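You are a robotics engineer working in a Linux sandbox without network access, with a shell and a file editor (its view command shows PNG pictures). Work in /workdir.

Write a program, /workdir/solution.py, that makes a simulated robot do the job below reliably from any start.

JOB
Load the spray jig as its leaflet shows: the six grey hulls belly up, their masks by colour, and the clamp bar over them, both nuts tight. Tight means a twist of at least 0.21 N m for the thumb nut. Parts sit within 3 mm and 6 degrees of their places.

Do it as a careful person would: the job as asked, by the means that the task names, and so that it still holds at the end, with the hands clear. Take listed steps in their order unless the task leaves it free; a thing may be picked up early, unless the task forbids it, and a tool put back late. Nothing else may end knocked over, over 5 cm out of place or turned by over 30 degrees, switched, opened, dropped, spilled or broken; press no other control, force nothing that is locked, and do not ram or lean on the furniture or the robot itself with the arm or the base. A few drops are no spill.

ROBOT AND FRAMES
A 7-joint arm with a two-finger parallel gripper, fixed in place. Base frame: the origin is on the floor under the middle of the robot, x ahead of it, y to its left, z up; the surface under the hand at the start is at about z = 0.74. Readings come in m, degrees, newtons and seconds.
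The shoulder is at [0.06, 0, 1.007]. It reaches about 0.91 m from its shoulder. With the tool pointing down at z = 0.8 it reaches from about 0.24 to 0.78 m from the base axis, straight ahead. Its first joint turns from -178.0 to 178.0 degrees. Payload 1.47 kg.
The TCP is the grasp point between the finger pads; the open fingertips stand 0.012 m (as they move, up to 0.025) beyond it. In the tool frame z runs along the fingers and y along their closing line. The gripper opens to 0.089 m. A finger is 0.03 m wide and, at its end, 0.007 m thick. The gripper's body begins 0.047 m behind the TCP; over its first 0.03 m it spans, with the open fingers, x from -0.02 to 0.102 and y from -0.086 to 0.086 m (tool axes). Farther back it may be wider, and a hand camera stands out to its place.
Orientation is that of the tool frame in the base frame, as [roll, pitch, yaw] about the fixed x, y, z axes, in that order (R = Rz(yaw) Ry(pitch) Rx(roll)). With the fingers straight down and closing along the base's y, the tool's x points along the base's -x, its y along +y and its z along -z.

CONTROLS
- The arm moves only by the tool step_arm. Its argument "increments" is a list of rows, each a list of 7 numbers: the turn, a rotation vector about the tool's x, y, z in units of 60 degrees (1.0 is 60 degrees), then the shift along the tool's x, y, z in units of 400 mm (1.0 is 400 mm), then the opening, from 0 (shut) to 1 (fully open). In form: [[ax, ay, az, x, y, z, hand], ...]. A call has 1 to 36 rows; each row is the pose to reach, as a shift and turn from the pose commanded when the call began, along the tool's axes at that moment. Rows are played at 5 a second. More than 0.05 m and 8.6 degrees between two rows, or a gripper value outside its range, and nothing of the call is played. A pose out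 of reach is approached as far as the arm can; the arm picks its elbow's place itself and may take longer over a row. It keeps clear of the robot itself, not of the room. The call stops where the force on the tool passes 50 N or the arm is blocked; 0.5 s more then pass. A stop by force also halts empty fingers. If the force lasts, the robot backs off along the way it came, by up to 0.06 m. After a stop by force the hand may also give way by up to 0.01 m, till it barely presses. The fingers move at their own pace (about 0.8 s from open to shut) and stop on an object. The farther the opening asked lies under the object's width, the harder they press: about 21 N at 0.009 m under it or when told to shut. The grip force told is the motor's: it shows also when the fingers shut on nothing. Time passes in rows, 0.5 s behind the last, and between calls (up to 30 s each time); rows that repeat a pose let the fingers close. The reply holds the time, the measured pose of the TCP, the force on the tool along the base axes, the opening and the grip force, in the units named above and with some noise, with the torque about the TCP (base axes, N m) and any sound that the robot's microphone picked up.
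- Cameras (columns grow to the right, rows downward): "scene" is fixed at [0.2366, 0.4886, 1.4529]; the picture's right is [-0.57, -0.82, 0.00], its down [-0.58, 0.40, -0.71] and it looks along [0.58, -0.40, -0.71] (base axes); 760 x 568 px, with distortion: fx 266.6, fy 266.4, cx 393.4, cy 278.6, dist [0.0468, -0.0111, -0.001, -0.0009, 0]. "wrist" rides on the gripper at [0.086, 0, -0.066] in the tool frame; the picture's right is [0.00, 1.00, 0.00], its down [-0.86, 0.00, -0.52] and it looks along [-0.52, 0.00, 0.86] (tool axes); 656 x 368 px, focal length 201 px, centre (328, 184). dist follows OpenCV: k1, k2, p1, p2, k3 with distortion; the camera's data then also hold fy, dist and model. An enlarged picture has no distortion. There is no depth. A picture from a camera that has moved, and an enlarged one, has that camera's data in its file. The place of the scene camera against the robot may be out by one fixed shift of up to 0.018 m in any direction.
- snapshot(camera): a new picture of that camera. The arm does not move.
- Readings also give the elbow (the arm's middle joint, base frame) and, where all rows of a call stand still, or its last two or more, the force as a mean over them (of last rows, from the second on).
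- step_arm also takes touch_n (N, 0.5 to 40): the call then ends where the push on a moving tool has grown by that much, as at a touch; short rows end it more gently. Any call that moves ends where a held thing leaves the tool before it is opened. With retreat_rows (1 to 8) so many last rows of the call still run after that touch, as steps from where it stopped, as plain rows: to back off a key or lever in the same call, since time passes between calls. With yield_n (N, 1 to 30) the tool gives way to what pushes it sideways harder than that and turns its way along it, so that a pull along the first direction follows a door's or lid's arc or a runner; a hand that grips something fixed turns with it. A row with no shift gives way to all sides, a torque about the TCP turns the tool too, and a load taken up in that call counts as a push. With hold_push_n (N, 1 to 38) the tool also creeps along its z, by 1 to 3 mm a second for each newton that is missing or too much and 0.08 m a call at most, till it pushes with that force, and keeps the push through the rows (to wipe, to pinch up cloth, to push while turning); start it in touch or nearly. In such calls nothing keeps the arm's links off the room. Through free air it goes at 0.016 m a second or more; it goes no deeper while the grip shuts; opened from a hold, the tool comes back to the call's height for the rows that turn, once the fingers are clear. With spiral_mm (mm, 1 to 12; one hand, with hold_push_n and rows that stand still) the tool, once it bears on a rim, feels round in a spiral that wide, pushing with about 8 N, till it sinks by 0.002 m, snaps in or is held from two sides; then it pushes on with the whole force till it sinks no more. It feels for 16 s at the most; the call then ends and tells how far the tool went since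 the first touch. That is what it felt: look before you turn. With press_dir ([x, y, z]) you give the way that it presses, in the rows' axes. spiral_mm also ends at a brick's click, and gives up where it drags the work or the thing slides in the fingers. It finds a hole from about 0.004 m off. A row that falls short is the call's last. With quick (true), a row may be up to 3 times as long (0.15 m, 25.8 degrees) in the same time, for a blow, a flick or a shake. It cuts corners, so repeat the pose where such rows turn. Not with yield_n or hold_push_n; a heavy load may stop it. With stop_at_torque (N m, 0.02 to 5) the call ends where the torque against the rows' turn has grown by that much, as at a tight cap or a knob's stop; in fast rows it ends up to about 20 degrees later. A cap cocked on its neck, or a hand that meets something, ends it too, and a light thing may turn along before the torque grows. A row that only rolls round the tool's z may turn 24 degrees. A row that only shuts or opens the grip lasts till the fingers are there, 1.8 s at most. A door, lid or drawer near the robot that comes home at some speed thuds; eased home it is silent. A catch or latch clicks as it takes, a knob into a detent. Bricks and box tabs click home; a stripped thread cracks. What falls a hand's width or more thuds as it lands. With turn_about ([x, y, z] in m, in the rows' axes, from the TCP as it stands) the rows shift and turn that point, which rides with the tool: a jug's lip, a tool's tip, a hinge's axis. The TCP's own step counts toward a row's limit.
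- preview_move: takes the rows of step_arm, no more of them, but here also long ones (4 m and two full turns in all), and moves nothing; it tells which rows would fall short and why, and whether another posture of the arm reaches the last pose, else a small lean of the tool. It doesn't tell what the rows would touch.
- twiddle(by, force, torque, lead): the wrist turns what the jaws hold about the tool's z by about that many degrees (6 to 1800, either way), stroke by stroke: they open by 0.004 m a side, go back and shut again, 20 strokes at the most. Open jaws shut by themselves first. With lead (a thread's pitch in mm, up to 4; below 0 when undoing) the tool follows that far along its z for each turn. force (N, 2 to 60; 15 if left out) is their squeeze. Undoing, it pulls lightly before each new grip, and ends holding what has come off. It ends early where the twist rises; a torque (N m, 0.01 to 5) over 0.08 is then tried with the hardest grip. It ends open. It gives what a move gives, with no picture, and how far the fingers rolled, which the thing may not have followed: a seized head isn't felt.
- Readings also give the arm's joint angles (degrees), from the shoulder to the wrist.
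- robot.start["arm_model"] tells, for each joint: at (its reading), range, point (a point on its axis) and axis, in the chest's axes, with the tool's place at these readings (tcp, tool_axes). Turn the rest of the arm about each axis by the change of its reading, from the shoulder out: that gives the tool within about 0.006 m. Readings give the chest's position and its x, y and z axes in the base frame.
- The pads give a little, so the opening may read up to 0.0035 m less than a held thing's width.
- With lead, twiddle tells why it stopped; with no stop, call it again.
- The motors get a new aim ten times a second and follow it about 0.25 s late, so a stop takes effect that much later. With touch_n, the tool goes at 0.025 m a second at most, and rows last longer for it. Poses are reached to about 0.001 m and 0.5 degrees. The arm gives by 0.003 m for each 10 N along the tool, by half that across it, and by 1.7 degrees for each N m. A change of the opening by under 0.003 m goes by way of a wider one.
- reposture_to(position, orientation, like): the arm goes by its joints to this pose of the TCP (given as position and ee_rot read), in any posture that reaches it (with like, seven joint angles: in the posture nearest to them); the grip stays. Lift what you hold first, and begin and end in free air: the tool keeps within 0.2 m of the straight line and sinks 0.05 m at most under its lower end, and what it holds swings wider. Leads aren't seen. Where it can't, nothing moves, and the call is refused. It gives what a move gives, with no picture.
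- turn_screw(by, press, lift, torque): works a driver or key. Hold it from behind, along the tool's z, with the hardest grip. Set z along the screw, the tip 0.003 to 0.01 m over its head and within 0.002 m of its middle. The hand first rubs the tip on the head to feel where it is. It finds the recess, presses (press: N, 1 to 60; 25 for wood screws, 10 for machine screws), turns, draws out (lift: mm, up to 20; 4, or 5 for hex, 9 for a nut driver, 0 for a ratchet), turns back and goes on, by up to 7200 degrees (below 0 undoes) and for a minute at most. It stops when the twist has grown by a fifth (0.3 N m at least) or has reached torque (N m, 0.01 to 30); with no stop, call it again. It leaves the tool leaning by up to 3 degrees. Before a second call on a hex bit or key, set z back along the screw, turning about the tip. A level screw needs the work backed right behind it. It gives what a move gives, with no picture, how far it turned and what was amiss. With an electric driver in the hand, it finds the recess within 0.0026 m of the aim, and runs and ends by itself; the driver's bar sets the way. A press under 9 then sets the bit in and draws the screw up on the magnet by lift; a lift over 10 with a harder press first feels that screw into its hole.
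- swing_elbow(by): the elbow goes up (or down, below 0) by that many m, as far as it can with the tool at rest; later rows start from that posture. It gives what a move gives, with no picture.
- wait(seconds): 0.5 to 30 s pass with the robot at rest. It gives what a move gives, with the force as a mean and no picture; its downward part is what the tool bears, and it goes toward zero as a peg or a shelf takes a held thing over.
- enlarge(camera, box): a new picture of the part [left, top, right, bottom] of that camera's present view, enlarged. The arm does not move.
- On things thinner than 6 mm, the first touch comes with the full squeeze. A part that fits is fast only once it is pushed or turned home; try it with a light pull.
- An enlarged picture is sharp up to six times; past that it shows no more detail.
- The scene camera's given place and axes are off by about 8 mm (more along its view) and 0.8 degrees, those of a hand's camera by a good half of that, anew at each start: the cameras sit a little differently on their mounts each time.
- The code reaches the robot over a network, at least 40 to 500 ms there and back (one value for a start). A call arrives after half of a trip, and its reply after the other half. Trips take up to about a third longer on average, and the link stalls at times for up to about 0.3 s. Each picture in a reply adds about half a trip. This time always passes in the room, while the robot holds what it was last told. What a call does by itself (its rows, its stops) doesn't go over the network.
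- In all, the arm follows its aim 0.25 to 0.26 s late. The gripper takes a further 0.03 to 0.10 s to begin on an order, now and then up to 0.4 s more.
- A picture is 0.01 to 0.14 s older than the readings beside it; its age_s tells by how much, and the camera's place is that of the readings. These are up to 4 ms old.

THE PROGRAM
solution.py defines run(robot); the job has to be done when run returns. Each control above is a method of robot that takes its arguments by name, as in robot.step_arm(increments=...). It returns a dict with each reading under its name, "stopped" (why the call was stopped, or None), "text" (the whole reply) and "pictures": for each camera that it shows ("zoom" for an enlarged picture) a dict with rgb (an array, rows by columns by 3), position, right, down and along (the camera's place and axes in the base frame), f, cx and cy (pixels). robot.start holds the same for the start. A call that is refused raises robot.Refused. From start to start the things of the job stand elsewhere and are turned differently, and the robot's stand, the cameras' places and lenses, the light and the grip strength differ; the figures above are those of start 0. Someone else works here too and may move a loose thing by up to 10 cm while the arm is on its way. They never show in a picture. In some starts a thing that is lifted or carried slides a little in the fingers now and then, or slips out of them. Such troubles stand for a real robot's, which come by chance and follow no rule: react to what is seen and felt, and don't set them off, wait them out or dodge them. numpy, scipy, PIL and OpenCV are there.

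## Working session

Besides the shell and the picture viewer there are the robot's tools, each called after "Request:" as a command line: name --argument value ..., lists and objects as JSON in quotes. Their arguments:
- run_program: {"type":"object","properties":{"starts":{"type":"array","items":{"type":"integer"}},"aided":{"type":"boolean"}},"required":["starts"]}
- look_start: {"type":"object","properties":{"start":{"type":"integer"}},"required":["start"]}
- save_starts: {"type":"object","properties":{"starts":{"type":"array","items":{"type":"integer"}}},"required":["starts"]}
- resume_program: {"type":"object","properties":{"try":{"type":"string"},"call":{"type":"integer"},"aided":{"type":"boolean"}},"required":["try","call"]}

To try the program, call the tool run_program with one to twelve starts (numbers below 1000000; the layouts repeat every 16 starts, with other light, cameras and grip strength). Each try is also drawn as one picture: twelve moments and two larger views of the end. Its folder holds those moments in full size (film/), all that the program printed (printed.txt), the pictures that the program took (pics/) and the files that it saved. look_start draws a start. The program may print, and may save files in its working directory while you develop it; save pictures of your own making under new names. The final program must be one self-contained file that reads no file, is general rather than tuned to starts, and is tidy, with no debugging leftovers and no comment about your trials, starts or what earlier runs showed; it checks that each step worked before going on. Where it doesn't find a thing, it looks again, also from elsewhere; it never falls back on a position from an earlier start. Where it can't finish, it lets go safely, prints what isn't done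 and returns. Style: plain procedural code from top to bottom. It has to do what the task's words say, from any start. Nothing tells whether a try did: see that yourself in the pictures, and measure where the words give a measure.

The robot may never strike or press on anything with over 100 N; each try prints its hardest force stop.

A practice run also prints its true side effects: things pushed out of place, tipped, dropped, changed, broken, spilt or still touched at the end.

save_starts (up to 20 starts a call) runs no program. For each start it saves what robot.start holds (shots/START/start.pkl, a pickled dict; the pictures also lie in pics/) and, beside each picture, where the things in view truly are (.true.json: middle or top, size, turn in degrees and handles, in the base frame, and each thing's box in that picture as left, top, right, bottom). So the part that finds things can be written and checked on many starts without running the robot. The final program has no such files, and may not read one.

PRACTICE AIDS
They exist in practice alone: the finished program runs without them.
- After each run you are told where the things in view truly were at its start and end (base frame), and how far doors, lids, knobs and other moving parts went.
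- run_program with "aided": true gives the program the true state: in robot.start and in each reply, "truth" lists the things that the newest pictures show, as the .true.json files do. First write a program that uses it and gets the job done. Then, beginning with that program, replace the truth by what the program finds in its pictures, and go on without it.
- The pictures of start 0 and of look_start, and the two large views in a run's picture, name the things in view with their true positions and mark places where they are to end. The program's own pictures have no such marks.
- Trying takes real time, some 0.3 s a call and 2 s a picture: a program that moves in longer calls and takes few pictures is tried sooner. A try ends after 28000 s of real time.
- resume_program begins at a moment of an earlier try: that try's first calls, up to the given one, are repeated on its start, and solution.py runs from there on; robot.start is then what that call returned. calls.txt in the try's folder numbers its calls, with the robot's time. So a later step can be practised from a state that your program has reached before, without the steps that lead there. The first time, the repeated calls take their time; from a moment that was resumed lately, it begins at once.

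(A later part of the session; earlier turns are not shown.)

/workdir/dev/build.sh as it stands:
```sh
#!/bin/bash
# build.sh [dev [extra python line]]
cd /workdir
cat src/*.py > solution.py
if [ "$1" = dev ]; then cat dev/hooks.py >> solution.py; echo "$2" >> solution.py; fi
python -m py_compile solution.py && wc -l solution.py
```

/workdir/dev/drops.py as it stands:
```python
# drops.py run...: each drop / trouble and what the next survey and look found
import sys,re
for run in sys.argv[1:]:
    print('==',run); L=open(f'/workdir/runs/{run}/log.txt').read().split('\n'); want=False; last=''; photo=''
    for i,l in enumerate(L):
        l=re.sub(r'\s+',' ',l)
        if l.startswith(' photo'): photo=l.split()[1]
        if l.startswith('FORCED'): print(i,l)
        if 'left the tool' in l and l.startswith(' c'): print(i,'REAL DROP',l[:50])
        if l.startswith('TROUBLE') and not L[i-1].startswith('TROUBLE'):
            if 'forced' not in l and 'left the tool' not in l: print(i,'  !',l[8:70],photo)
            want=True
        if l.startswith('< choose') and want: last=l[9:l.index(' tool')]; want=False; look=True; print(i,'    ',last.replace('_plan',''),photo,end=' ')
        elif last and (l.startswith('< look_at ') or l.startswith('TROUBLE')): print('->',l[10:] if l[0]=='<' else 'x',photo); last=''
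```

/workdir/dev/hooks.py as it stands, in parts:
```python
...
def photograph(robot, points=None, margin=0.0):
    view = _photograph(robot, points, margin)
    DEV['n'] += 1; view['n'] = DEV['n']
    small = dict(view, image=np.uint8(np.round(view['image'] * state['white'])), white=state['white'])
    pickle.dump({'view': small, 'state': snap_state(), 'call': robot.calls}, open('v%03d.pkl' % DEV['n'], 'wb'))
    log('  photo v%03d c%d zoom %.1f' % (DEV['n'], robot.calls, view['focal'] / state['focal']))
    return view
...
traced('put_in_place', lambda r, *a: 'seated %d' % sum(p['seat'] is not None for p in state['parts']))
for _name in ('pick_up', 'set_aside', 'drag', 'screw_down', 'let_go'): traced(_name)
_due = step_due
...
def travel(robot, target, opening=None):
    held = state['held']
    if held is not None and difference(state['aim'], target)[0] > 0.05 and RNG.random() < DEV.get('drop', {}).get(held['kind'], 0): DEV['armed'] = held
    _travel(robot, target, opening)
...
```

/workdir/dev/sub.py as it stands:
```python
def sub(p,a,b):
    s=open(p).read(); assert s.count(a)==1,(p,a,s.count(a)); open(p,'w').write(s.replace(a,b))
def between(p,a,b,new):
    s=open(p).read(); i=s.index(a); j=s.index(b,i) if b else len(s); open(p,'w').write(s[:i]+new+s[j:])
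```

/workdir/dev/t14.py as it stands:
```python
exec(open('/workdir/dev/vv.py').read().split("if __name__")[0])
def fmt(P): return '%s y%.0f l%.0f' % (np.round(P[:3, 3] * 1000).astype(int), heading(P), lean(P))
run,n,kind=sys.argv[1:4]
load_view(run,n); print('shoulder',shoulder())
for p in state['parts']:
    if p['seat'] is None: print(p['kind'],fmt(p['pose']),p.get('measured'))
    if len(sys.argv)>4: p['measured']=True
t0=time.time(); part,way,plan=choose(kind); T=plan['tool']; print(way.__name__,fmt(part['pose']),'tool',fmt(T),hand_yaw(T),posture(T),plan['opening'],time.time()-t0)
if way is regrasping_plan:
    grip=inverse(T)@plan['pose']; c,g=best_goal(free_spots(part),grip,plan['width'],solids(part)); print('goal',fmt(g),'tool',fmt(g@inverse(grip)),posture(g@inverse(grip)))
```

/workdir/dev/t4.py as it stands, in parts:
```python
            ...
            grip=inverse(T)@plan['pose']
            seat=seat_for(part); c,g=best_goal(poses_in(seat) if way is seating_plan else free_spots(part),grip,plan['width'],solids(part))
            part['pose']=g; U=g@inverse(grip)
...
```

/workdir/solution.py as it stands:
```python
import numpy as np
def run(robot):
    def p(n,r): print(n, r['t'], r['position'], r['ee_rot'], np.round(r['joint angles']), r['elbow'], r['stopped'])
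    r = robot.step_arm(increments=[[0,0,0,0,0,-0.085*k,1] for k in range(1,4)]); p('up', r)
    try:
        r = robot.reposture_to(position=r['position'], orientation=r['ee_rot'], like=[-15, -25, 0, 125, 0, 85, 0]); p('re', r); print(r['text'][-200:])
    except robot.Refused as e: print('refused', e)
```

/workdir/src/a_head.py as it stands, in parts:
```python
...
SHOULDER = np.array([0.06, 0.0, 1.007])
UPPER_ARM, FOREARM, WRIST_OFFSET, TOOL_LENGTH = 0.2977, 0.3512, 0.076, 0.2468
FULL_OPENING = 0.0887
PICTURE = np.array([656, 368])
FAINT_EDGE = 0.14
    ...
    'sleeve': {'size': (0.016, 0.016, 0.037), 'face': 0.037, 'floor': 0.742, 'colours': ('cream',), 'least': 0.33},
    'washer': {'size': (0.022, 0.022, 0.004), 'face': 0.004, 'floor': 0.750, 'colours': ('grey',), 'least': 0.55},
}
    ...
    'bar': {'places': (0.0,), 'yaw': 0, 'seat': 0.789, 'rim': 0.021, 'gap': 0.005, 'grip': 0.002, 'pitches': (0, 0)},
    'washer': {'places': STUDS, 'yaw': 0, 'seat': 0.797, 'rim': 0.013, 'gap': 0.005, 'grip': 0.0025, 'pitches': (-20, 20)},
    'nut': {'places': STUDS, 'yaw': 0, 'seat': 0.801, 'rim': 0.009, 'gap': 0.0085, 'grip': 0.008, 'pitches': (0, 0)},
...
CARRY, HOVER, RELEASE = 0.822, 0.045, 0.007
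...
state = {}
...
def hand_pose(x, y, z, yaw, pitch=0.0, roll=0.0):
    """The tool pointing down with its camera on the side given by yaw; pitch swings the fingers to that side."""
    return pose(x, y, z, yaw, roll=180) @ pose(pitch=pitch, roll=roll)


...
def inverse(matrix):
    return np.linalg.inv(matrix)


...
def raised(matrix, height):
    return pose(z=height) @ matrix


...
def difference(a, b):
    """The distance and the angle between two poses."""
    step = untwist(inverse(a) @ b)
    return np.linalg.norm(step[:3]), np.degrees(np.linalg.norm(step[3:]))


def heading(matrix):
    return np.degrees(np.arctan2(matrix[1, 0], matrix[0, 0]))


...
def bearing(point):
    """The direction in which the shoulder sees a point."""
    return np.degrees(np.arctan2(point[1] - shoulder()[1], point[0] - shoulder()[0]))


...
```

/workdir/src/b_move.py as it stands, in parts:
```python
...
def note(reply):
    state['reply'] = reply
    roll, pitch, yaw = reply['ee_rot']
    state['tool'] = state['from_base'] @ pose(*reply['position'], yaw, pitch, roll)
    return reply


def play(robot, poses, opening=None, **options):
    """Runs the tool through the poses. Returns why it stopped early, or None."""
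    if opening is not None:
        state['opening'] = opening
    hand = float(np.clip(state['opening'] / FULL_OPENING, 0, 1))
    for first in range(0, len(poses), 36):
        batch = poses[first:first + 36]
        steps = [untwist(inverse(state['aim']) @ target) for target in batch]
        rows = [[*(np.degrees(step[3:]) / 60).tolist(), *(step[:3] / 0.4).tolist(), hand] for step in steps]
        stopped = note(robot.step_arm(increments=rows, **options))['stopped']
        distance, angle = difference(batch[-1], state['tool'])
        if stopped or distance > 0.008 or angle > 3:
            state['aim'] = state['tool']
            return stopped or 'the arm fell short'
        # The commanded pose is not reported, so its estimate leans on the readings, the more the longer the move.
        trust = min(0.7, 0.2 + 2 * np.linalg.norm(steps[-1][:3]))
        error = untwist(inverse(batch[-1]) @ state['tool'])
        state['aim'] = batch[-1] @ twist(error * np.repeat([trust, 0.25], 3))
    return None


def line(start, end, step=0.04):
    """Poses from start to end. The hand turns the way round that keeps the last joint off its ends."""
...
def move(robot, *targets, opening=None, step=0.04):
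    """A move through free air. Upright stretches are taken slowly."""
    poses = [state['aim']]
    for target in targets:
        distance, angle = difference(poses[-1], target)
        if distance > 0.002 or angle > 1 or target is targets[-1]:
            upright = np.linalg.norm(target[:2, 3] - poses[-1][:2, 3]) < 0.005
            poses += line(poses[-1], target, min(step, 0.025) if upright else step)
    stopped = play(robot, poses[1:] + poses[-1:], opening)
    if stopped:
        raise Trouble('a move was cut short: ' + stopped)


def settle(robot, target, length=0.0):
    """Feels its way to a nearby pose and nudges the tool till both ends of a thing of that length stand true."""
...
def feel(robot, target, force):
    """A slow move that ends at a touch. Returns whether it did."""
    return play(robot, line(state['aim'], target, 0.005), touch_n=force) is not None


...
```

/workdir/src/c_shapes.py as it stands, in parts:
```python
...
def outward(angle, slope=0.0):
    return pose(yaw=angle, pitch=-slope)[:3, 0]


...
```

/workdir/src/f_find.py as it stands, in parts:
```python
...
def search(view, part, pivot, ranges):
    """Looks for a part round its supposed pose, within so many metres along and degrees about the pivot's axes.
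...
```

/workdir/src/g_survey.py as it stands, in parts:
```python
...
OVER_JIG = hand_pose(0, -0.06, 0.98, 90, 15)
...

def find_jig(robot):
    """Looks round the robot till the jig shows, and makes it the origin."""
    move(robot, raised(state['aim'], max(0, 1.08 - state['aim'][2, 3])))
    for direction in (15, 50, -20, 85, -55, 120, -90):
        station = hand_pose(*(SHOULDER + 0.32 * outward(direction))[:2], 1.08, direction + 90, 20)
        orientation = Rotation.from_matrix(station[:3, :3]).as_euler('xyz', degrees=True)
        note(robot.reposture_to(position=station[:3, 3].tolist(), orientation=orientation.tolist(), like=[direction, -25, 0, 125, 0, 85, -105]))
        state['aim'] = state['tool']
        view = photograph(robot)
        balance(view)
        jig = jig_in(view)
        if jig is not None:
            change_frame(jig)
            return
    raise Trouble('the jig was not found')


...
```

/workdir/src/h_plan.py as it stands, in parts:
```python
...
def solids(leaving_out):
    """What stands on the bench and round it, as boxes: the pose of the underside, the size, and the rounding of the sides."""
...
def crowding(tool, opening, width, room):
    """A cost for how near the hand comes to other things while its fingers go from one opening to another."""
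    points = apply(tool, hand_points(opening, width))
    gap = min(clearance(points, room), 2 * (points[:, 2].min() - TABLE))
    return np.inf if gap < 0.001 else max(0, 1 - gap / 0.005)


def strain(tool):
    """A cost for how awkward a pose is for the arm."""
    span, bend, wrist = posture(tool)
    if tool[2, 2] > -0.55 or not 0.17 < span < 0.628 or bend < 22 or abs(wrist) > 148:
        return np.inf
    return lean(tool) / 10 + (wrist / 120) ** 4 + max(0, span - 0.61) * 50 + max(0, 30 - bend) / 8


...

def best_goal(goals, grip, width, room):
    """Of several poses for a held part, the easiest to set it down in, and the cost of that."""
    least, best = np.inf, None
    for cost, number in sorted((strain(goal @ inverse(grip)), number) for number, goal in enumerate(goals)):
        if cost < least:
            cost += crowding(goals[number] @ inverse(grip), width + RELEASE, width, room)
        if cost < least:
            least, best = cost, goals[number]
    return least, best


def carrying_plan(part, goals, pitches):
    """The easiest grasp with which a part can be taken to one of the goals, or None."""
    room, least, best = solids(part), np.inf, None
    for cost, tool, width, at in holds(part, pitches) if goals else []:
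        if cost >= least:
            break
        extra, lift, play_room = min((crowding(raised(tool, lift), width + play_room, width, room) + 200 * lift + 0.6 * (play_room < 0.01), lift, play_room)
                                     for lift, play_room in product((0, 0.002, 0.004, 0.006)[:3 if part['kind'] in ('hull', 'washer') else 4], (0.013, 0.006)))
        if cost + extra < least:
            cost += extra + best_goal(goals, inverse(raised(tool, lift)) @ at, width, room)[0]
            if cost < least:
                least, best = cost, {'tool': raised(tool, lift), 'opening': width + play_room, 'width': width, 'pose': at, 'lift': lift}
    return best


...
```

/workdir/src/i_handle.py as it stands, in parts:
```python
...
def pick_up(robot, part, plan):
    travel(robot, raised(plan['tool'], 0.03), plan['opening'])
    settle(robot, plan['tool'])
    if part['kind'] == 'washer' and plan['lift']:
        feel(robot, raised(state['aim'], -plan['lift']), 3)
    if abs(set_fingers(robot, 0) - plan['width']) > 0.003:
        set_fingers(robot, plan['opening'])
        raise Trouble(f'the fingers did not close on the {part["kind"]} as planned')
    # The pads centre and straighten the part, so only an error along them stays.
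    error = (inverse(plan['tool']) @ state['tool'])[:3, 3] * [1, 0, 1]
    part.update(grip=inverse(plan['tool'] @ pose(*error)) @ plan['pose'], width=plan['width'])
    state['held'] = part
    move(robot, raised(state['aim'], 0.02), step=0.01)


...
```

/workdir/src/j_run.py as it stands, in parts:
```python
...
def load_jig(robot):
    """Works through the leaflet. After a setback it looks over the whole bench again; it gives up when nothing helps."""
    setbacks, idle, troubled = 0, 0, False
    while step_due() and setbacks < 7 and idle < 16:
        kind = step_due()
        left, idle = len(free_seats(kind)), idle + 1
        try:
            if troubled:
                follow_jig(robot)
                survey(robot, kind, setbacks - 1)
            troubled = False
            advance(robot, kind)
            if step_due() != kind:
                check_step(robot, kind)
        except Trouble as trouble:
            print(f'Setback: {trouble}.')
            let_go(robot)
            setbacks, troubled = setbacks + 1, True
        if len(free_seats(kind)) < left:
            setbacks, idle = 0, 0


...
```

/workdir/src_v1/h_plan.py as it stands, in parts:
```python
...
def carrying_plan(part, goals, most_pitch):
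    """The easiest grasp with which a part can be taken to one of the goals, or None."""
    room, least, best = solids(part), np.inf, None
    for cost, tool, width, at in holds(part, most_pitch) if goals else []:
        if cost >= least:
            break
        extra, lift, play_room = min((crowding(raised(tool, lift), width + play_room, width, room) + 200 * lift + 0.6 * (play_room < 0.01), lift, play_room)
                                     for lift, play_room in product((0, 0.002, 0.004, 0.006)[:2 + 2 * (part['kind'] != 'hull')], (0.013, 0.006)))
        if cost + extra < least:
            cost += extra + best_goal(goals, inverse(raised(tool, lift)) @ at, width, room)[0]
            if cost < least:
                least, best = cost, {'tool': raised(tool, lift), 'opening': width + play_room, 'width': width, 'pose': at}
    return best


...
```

```bash
cd /workdir; cat > /tmp/e.py <<'E'
exec(open('dev/sub.py').read())
sub('src/b_move.py','''    stopped = play(robot, poses[1:] + poses[-1:], opening)
    if stopped:
''','''    stopped = play(robot, poses[1:] + poses[-1:], opening)
    if stopped == FELL_SHORT:
        reached = np.argmin([np.dot(difference(at, state['tool']), (1, 0.005)) for at in poses])
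        stopped = play(robot, line(state['aim'], poses[reached], 0.01) + poses[reached:])
    if stopped:
''')
sub('src/b_move.py',"return stopped or 'the arm fell short'","return stopped or FELL_SHORT")
sub('src/b_move.py','''"""A move through free air. Upright stretches are taken slowly."""''','''"""A move through free air. Upright stretches are taken slowly. An arm that lags behind gets a second chance."""''')
sub('src/a_head.py',"FULL_OPENING = 0.0887\n","FULL_OPENING, FELL_SHORT = 0.0887, 'the arm fell short'\n")
between('src/g_survey.py','def find_jig(robot):','        view = photograph(robot)\n        balance','''def take_stance(robot, direction):
    """Brings the arm into its usual posture, high up, with the hand looking out in a direction of the base frame."""
    move(robot, raised(state['aim'], max(0, 1.08 - state['aim'][2, 3])))
    station = hand_pose(*(SHOULDER + 0.32 * outward(direction))[:2], 1.08, direction + 90, 20)
    orientation = Rotation.from_matrix(station[:3, :3]).as_euler('xyz', degrees=True)
    note(robot.reposture_to(position=station[:3, 3].tolist(), orientation=orientation.tolist(), like=[direction, -25, 0, 125, 0, 85, -105]))
    state['aim'] = state['tool']


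def untwist_arm(robot):
    """The arm picks its elbow's place itself, and may end up with its upper arm turned right round."""
    if abs(state['reply']['joint angles'][2]) > 90:
        travel(robot, OVER_JIG)
        take_stance(robot, bearing((0, 0)) - heading(state['from_base']))


def find_jig(robot):
    """Looks round the robot till the jig shows, and makes it the origin."""
    for direction in (15, 50, -20, 85, -55, 120, -90):
        take_stance(robot, direction)
''')
sub('src/j_run.py','''            troubled = False
            advance''','''            troubled = False
            untwist_arm(robot)
            advance''')
sub('src/i_handle.py','''    if part['kind'] == 'washer' and plan['lift']:
        feel(robot, raised(state['aim'], -plan['lift']), 3)
''','')
sub('src/a_head.py',"'gap': 0.005, 'grip': 0.0025,","'gap': 0.005, 'grip': 0.0045,")
sub('src/a_head.py',"'colours': ('grey',), 'least': 0.55}","'colours': ('grey',), 'least': 0.47}")
sub('src/h_plan.py','''def best_goal(goals, grip, width, room):
    """Of several poses for a held part, the easiest to set it down in, and the cost of that."""
    least, best = np.inf, None
    for cost, number in sorted((strain(goal @ inverse(grip)), number) for number, goal in enumerate(goals)):
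        if cost < least:
            cost += crowding(goals[number] @ inverse(grip), width + RELEASE, width, room)
''','''def best_goal(kind, goals, grip, width, room):
    """Of several poses for a held part, the easiest to set it down in, and the cost of that.
    A washer is so thin that the fingertips may come to rest beside it."""
    least, best = np.inf, None
    for cost, number in sorted((strain(goal @ inverse(grip)), number) for number, goal in enumerate(goals)):
        if cost < least:
            cost += crowding(raised(goals[number] @ inverse(grip), 0.005 * (kind == 'washer')), width + RELEASE, width, room)
''')
sub('src/h_plan.py','''product((0, 0.002, 0.004, 0.006)[:3 if part['kind'] in ('hull', 'washer') else 4], (0.013, 0.006)))''','''product(lifts, (0.013, 0.006)))''')
sub('src/h_plan.py','''    room, least, best = solids(part), np.inf, None
''','''    room, least, best = solids(part), np.inf, None
    lifts = (0, 0.002, 0.004, 0.006)[:{'washer': 2, 'hull': 3}.get(part['kind'])]
''')
sub('src/h_plan.py',"best_goal(goals, inverse(raised","best_goal(part['kind'], goals, inverse(raised")
sub('src/h_plan.py',", 'pose': at, 'lift': lift}",", 'pose': at}")
sub('src/i_handle.py',"best_goal(goals,","best_goal(part['kind'], goals,")
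sub('dev/t4.py',"best_goal(poses_in","best_goal(part['kind'],poses_in")
sub('dev/t14.py',"best_goal(free","best_goal(part['kind'],free")
sub('dev/hooks.py',"'screw_down', 'let_go')","'screw_down', 'let_go', 'take_stance')")
E
python /tmp/e.py; sed -i 's/untwist_arm/unwind_arm/' src/*.py; time python dev/t4.py | cut -c1-330; cat dev/vv.py | head -20
```

```text
100 7s/1.9 h~4:146>-14 h:127>-9 h:121>-3 h:115>3 hDRAG20(192) h:128>10 hDRAG40(268) h:146>17 m:54>10 m:50>3 m:59>17 m:60>-16 m~20:-52>113 m~35:-49>124 s:-5>7 s:-2>-6 b:-89>-89 w:-3>-6 w:4>7 n:-3>7 n:2>-6
101 7s/1.3 h:138>-12 h:138>-5 h:130>2 h:100>9 hASIDE~10:-61>103 h:-90>17 hDRAG30(206) h:125>23 m:49>17 m:47>9 m:60>23 m:62>-12 m:61>2 m~15:144>63 s:-14>-1 s:15>-3 b:-77>-83 w:17>-1 w:8>-3 n:5>-1 n:-1>-3
102 16s/2.8 h:-5>-25 h:130>-18 h:126>-9 h:129>-1 hASIDE:-81>90 h:-90>7 hDRAG9(98) h:119>16 m:28>7 m:45>-1 m:48>16 m:51>-25 m:53>-9 m~5:55>-21 s:-5>-7 s~10:-2>-1 b:82>84 w:-3>-7 w:-14>-1 nASIDE~9:1>-10 n:0>-7 nASIDE~9:9>0 n:0>-1
103 7s/1.4 h:-82>-21 h:-65>-15 h:122>-8 h:107>-1 hASIDE~25:93>0 h:0>5 hDRAG30(215) h~5:146>10 m:39>5 m:50>-1 m:51>11 m:59>-21 m~20:-48>109 mDRAG45(271) m:42>-15 s:26>2 s:-6>3 b:83>84 w:-11>3 w:-3>2 n:1>2 n:-2>3
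106 13s/1.7 h:-30>-12 h:122>-5 h:111>2 h:125>9 hASIDE~10:-63>103 h:-90>17 hDRAG30(212) h:113>23 m:48>17 m:56>9 m:60>23 m:63>-12 m:69>2 mASIDE~25:142>0 m:0>84 s:0>-1 s:0>-3 b:-78>-83 w:16>-1 w:7>-3 n:-4>-1 nASIDE~9:-4>10 n:0>-3
107 14s/2.3 h:-3>-34 h:133>-27 h:126>-18 h:123>-9 h:118>0 hDRAG9(109) h:122>10 m:16>0 m:31>-9 m:41>10 m:56>71 m:-38>55 m~10:143>48 s:-4>3 s~39:29>-144 b:65>76 w:-35>5 w~10:-16>2 nASIDE~9:-9>-10 n:0>3 nASIDE~19:-4>0 n:0>5
108 10s/2.0 h:35>-12 h:21>-5 h:118>2 h:132>9 hASIDE~4:-67>-97 h:90>17 hDRAG30(210) h:133>23 m:48>17 m:51>9 m:60>23 m:62>-12 m:68>2 m~20:147>57 s:0>-3 s:0>-1 b:-81>-83 w:13>-1 w:4>-3 n:38>-1 nASIDE~9:-3>0 n:0>-3
109 13s/2.1 h~5:-5>145 h:143>-20 h:125>-11 h:119>-1 h:123>8 hDRAG9(91) h:-36>18 m:26>8 m:21>-1 m:54>-28 m:30>18 m:52>-11 m!:53>-20 s:-7>-4 s:-1>-4 b:79>83 w~20:-1>-3 w~10:-11>-3 nASIDE~9:2>-10 n:0>-4 nASIDE~9:9>0 n:0>-4
110 5s/1.1 h:129>-28 h:117>-21 h:110>-15 h:104>-7 h:110>0 hDRAG9(150) h:102>7 m:28>0 m:49>-7 m:50>7 m:50>-28 m~15:-43>99 m~40:-71>128 s:6>-1 s:-5>-2 b:75>78 w:-12>-1 w:-21>-2 n:-5>-1 n:-4>-2
111 10s/2.2 h:122>-31 h:126>-24 h:119>-16 h:121>-7 hASIDE:-60>-90 h:89>0 hDRAG9(86) h:112>9 m:30>0 m:35>-7 m:43>9 m:44>-31 m:52>-16 m~20:117>43 s:-3>-6 s:5>1 b:72>77 w:-29>-6 w:-19>1 n:0>-6 n:-6>1
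# vv.py cols scale run:n ... -> v.png with the search result drawn
exec(open('/workdir/dev/h.py').read())
def load_view(run,n):
    d=pickle.load(open(f'/workdir/runs/{run}/v{int(n):03d}.pkl','rb')); state.clear(); state.update(d['state']); v=d['view']; v['image']=v['image'].astype(np.float32)/v['white']
    f=f'/workdir/runs/{run}/s{int(n):03d}.pkl'
    return v,(pickle.load(open(f,'rb')) if os.path.exists(f) else None)
if __name__=='__main__' and len(sys.argv)>3 and sys.argv[0].endswith('vv.py'):
    ims=[]
    for a in sys.argv[3:]:
        run,ns=a.split(':')
        for n in ns.split(','):
            plain=n.endswith('p'); v,s=load_view(run,n.rstrip('p'))
            ims.append(draw(v,[(SHAPES[s['kind']],s['at'])] if s and not plain else [],float(sys.argv[2]),f'{run[-3:]} v{n}'))
    show(tile(ims,int(sys.argv[1])))
real	1m43.097s
user	1m43.047s
sys	0m0.107s
```

```bash
cd /workdir; sed -i "s/take_stance(robot, bearing((0, 0)) - heading(state\['from_base'\]))/take_stance(robot, wrap(bearing((0, 0)) - heading(state['from_base'])))/" src/g_survey.py; dev/build.sh dev
```

```text
1472 solution.py
```

Request:
run_program --starts '[139,137,132,135]'

```text
start 139: the program ran to its end; ended at 1057 s after 577 calls; force stops 0; side effects: none; picture: runs/018_start139/film.png
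truly, at the start (base frame, m): spray jig middle [0.423, -0.09, 0.775], turned -90.0 degrees; primed hull middle [0.252, 0.272, 0.749], turned 58.0 degrees; primed hull middle [0.332, 0.259, 0.749], turned -90.0 degrees; primed hull middle [0.402, 0.289, 0.749], turned -87.0 degrees; primed hull middle [0.468, 0.257, 0.749], turned -92.0 degrees; primed hull middle [0.56, 0.229, 0.749], turned -93.0 degrees; primed hull middle [0.64, 0.217, 0.749], turned -94.0 degrees; spray mask middle [0.417, -0.413, 0.754], turned -90.0 degrees; spray mask middle [0.271, -0.461, 0.754], turned -82.0 degrees; spray mask middle [0.345, -0.43, 0.754], turned -88.0 degrees; spray mask middle [0.528, -0.358, 0.754], turned 176.0 degrees; spray mask middle [0.625, -0.47, 0.754], turned -98.0 degrees; spray mask middle [0.546, -0.469, 0.754], turned 84.0 degrees; clamp bar middle [0.319, -0.117, 0.758], turned -90.0 degrees; spacer sleeve middle [0.428, 0.178, 0.758], turned 149.0 degrees; thick washer middle [0.265, -0.092, 0.755], turned 90.0 degrees
truly, at the end (base frame, m): spray jig middle [0.423, -0.09, 0.775], turned -90.0 degrees; primed hull middle [0.422, -0.249, 0.761], turned 0.0 degrees; primed hull middle [0.421, -0.186, 0.761], turned 0.0 degrees; primed hull middle [0.421, -0.122, 0.761], turned 0.0 degrees; primed hull middle [0.422, -0.057, 0.761], turned 0.0 degrees; primed hull middle [0.423, 0.007, 0.761], turned 0.0 degrees; primed hull middle [0.422, 0.071, 0.761], turned 0.0 degrees; spray mask middle [0.422, 0.071, 0.775], turned 0.0 degrees; spray mask middle [0.422, 0.006, 0.775], turned 0.0 degrees; spray mask middle [0.423, -0.058, 0.775], turned 0.0 degrees; spray mask middle [0.422, -0.121, 0.775], turned -180.0 degrees; spray mask middle [0.422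, -0.186, 0.775], turned 0.0 degrees; spray mask middle [0.423, -0.25, 0.775], turned 0.0 degrees; clamp bar middle [0.423, -0.091, 0.793], turned -90.0 degrees; spacer sleeve middle [0.423, 0.122, 0.77], turned 149.0 degrees; spacer sleeve middle [0.423, -0.302, 0.77], turned 110.0 degrees
Setback: a hull is not where it was thought to be.
The jig is loaded and both nuts are tight.

start 137: the program ran to its end; ended at 1611 s after 607 calls; force stops 0; side effects: none; picture: runs/018_start137/film.png
truly, at the start (base frame, m): spray jig middle [0.363, 0.377, 0.775], turned -45.0 degrees; primed hull middle [-0.022, 0.52, 0.749], turned -37.0 degrees; primed hull middle [0.091, 0.534, 0.749], turned -55.0 degrees; primed hull middle [0.151, 0.583, 0.749], turned -43.0 degrees; primed hull middle [0.173, 0.66, 0.749], turned -43.0 degrees; primed hull middle [0.206, 0.729, 0.749], turned -47.0 degrees; primed hull middle [0.275, 0.757, 0.749], turned -49.0 degrees; spray mask middle [0.608, 0.121, 0.754], turned -46.0 degrees; spray mask middle [0.49, 0.019, 0.754], turned 130.0 degrees; spray mask middle [0.614, 0.017, 0.754], turned 137.0 degrees; spray mask middle [0.696, 0.242, 0.754], turned -41.0 degrees; spray mask middle [0.802, 0.238, 0.754], turned -41.0 degrees; spray mask middle [0.639, 0.191, 0.754], turned -38.0 degrees; clamp bar middle [0.279, 0.296, 0.758], turned -44.0 degrees; spacer sleeve middle [0.071, 0.431, 0.758], turned -19.0 degrees; thick washer middle [0.223, 0.274, 0.755], turned 136.0 degrees
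truly, at the end (base frame, m): spray jig middle [0.362, 0.376, 0.775], turned -45.0 degrees; primed hull middle [0.476, 0.264, 0.761], turned 45.0 degrees; primed hull middle [0.43, 0.309, 0.761], turned 45.0 degrees; primed hull middle [0.383, 0.352, 0.761], turned 45.0 degrees; primed hull middle [0.339, 0.399, 0.761], turned 45.0 degrees; primed hull middle [0.294, 0.444, 0.761], turned 45.0 degrees; primed hull middle [0.248, 0.489, 0.761], turned 45.0 degrees; spray mask middle [0.248, 0.489, 0.775], turned 45.0 degrees; spray mask middle [0.294, 0.445, 0.775], turned -135.0 degrees; spray mask middle [0.34, 0.399, 0.775], turned -135.0 degrees; spray mask middle [0.385, 0.354, 0.775], turned 45.0 degrees; spray mask middle [0.43, 0.309, 0.775], turned -135.0 degrees; spray mask middle [0.476, 0.264, 0.775], turned 45.0 degrees; clamp bar middle [0.362, 0.377, 0.793], turned -45.0 degrees; spacer sleeve middle [0.212, 0.527, 0.77], turned -32.0 degrees; spacer sleeve middle [0.512, 0.226, 0.77], turned -177.0 degrees
Setback: a move was cut short: stopped in row 8: the held thing left the tool; the commanded pose is now the measured one.
The jig is loaded and both nuts are tight.

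start 132: the program ran to its end; ended at 1014 s after 565 calls; force stops 0; side effects: none; picture: runs/018_start132/film.png
truly, at the start (base frame, m): spray jig middle [0.433, 0.377, 0.775], turned -45.0 degrees; primed hull middle [0.07, 0.529, 0.749], turned -62.0 degrees; primed hull middle [0.139, 0.573, 0.749], turned -46.0 degrees; primed hull middle [0.191, 0.608, 0.749], turned -44.0 degrees; primed hull middle [0.232, 0.658, 0.749], turned -40.0 degrees; primed hull middle [0.259, 0.737, 0.749], turned -46.0 degrees; primed hull middle [0.317, 0.787, 0.749], turned -64.0 degrees; spray mask middle [0.668, 0.131, 0.754], turned -47.0 degrees; spray mask middle [0.531, 0.047, 0.754], turned -49.0 degrees; spray mask middle [0.612, 0.085, 0.754], turned -42.0 degrees; spray mask middle [0.791, 0.221, 0.754], turned -35.0 degrees; spray mask middle [0.826, 0.292, 0.754], turned -45.0 degrees; spray mask middle [0.722, 0.17, 0.754], turned -47.0 degrees; clamp bar middle [0.356, 0.299, 0.758], turned -45.0 degrees; spacer sleeve middle [0.284, 0.592, 0.758], turned 35.0 degrees; thick washer middle [0.3, 0.279, 0.755], turned 135.0 degrees
truly, at the end (base frame, m): spray jig middle [0.433, 0.377, 0.775], turned -45.0 degrees; primed hull middle [0.546, 0.263, 0.761], turned 45.0 degrees; primed hull middle [0.501, 0.308, 0.761], turned 45.0 degrees; primed hull middle [0.456, 0.355, 0.761], turned 45.0 degrees; primed hull middle [0.411, 0.399, 0.761], turned 45.0 degrees; primed hull middle [0.365, 0.444, 0.761], turned 45.0 degrees; primed hull middle [0.321, 0.49, 0.761], turned 45.0 degrees; spray mask middle [0.32, 0.49, 0.775], turned 45.0 degrees; spray mask middle [0.366, 0.445, 0.775], turned 45.0 degrees; spray mask middle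 [0.411, 0.4, 0.775], turned 45.0 degrees; spray mask middle [0.456, 0.355, 0.775], turned -135.0 degrees; spray mask middle [0.502, 0.309, 0.775], turned -135.0 degrees; spray mask middle [0.547, 0.263, 0.775], turned 45.0 degrees; clamp bar middle [0.434, 0.377, 0.793], turned -45.0 degrees; spacer sleeve middle [0.284, 0.527, 0.77], turned 21.0 degrees; spacer sleeve middle [0.583, 0.227, 0.77], turned -107.0 degrees
The jig is loaded and both nuts are tight.

start 135: the program ran to its end; ended at 1782 s after 704 calls; force stops 0; side effects: none; picture: runs/018_start135/film.png
truly, at the start (base frame, m): spray jig middle [0.469, 0.342, 0.775], turned -45.0 degrees; primed hull middle [0.151, 0.413, 0.749], turned 160.0 degrees; primed hull middle [0.158, 0.527, 0.749], turned 145.0 degrees; primed hull middle [0.251, 0.545, 0.749], turned -52.0 degrees; primed hull middle [0.292, 0.611, 0.749], turned -38.0 degrees; primed hull middle [0.301, 0.695, 0.749], turned -44.0 degrees; primed hull middle [0.383, 0.734, 0.749], turned -77.0 degrees; spray mask middle [0.73, 0.064, 0.754], turned 134.0 degrees; spray mask middle [0.597, -0.026, 0.754], turned -43.0 degrees; spray mask middle [0.645, 0.038, 0.754], turned -47.0 degrees; spray mask middle [0.798, 0.197, 0.754], turned -40.0 degrees; spray mask middle [0.86, 0.25, 0.754], turned -37.0 degrees; spray mask middle [0.742, 0.148, 0.754], turned -47.0 degrees; clamp bar middle [0.391, 0.264, 0.758], turned -45.0 degrees; spacer sleeve middle [0.212, 0.444, 0.758], turned -153.0 degrees; thick washer middle [0.335, 0.243, 0.755], turned 135.0 degrees
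truly, at the end (base frame, m): spray jig middle [0.469, 0.341, 0.775], turned -45.0 degrees; primed hull middle [0.582, 0.228, 0.761], turned 45.0 degrees; primed hull middle [0.536, 0.273, 0.761], turned 45.0 degrees; primed hull middle [0.492, 0.319, 0.761], turned 45.0 degrees; primed hull middle [0.446, 0.363, 0.761], turned 45.0 degrees; primed hull middle [0.401, 0.409, 0.761], turned 45.0 degrees; primed hull middle [0.356, 0.454, 0.761], turned 45.0 degrees; spray mask middle [0.356, 0.454, 0.775], turned -135.0 degrees; spray mask middle [0.401, 0.409, 0.775], turned 45.0 degrees; spray mask middle [0.447, 0.364, 0.775], turned 45.0 degrees; spray mask middle [0.491, 0.319, 0.775], turned -135.0 degrees; spray mask middle [0.537, 0.273, 0.775], turned 45.0 degrees; spray mask middle [0.582, 0.228, 0.775], turned 45.0 degrees; clamp bar middle [0.469, 0.341, 0.793], turned -45.0 degrees; spacer sleeve middle [0.319, 0.491, 0.77], turned -154.0 degrees; spacer sleeve middle [0.619, 0.191, 0.77], turned 21.0 degrees
Setback: a hull is not where it was thought to be.
Setback: a mask is not where it was thought to be.
Setback: a move was cut short: stopped in row 19: the held thing left the tool; the commanded pose is now the measured one.
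Setback: a nut is not where it was thought to be.
The jig is loaded and both nuts are tight.
```

```bash
cd /workdir; cat > dev/summ.py <<'E'
import re,sys,glob,numpy as np
for f in sorted(glob.glob('/workdir/runs/%s_*/log.txt'%sys.argv[1])):
    L=open(f).read().split('\n'); print(f.split('/')[-2], 'stances',sum(l.startswith('> take_stance') for l in L),'spirals',sum('spira' in l and ' c' in l[:4] for l in L),
      'Fmax %.0f'%max(np.linalg.norm(np.array(m[1].split(),float)) for l in L if (m:=re.search(r' F\[([^\]]*)\]',l))))
    out=[]
    for i,l in enumerate(L):
        if ' twid ' in l:
            t=l+L[i+1]; m=re.search(r'(rose to the torque[^;]*|turns too hard[^;]*)',t); tq=re.search(r'(\d\.\d+) N m',t)
            out.append(('ROSE' if m and 'rose' in m[1] else 'slip' if m else 'none')+(tq[1] if tq else ''))
        if l.startswith('> screw_down'): out.append('|')
        if l.startswith('< nut_height') and not any(x.startswith('< nut_height') for x in L[i+1:i+12]) : out.append(l.split()[-1])
    print('   nuts',*out)
    sup={}
    for l in L:
        m=re.match(r'  search v\d+ (\w+) s([\d.]+)',l)
        if m: sup.setdefault(m[1],[]).append(float(m[2]))
    print('   low supports',{k:sorted(v)[:2] for k,v in sup.items()})
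E
python dev/summ.py 018; python dev/drops.py 018_start139 018_start137 018_start135 | cut -c1-200; grep -A1 " twid " runs/018_start137/log.txt | cut -c1-420 | tail -4
```

```text
018_start132 stances 2 spirals 3 Fmax 8
   nuts | ROSE -0.24 | 5.94 2.10 ROSE 0.14
   low supports {'hull': [0.67, 0.68], 'mask': [0.68, 0.71], 'sleeve': [0.54, 0.58], 'bar': [0.77], 'washer': [0.59, 0.64], 'nut': [0.32, 0.5]}
018_start135 stances 2 spirals 3 Fmax 7
   nuts | 4.47 2.74 slip0.29 slip0.26 0.26 ROSE 0.51 | 4.48 2.34 none none 0.07 none ROSE -0.00
   low supports {'hull': [0.02, 0.7], 'mask': [0.02, 0.71], 'sleeve': [0.56, 0.58], 'bar': [0.78, 0.79], 'washer': [0.66, 0.66], 'nut': [0.23, 0.3]}
018_start137 stances 2 spirals 2 Fmax 6
   nuts | 5.42 2.32 1.79 none none ROSE 0.36 | 5.80 4.34 1.23 none 0.33 slip0.27 none none ROSE 0.01
   low supports {'hull': [0.72, 0.73], 'mask': [0.66, 0.76], 'sleeve': [0.57, 0.59], 'bar': [0.83], 'washer': [0.65, 0.7], 'nut': [0.56, 0.57]}
018_start139 stances 3 spirals 3 Fmax 11
   nuts | 3.64 2.83 ROSE 0.17 | 6.31 4.04 ROSE 0.02
   low supports {'hull': [0.33, 0.73], 'mask': [0.71, 0.74], 'sleeve': [0.59, 0.62], 'bar': [0.81, 0.83], 'washer': [0.68, 0.69], 'nut': [0.29, 0.48]}
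== 018_start139
65   ! look_at a hull is not where it was thought to be v012
109      seating hull grey [-387.7 -160.6 740.1] y147.4 l0.0 v018 -> hull [-389. -159.9 740.6] y147.5 l0.8 v019
== 018_start137
696 REAL DROP  c382 t724 step 17 [ 152.8 -120.8 851.1] hy102.8 l
743      seating nut brass [ 146.6 -172.8 744.6] y-0.0 l0.0 v087 -> nut [ 146.7 -172.9 746.2] y-0.0 l0.3 v088
== 018_start135
98   ! look_at a hull is not where it was thought to be v016
142      seating hull grey [-372.8 -159.7 740.1] y-168.7 l0.0 v022 -> hull [-373.8 -161.2 740.3] y-168.6 l0.9 v023
525   ! look_at a mask is not where it was thought to be v060
569      seating mask green [337.6 29.5 740. ] y9.1 l0.0 v066 -> mask [337.5 29.4 740.3] y9.2 l0.1 v067
761 REAL DROP  c412 t843 step 20 [216.4 -8.3 845.8] hy60.1 l0.1 
808      seating washer grey [197.2 -95.5 749.1] y-0.0 l0.0 v095 -> washer [199.2 -96.2 745.7] y0.0 l0.5 v096
883   ! look_at a nut is not where it was thought to be v104
927      seating nut brass [ 73.5 -145.2 744.6] y-0.0 l0.0 v110 -> nut [ 73.2 -145.4 746. ] y-0.0 l0.2 v111
      mean force: [0.12, 0.02, 0.14]; fingers rolled: 610.0; strokes: 9
--
  c600 t1601 twid 0 [-209.3   -6.4  826.2] hy-156.7 l0.9 F[0.1 0.4 0. ] Tz0.00 w42.1/0 q[ 36  32  43 108 -29  51 -65] m0.48,46,-83 by force torqu lead the twist at the wrist rose to the torque asked for 
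      mean force: [0.04, -0.11, 0.11]; fingers rolled: 693.0; strokes: 11; stopped: the twist at the wrist rose to the torque asked for
```

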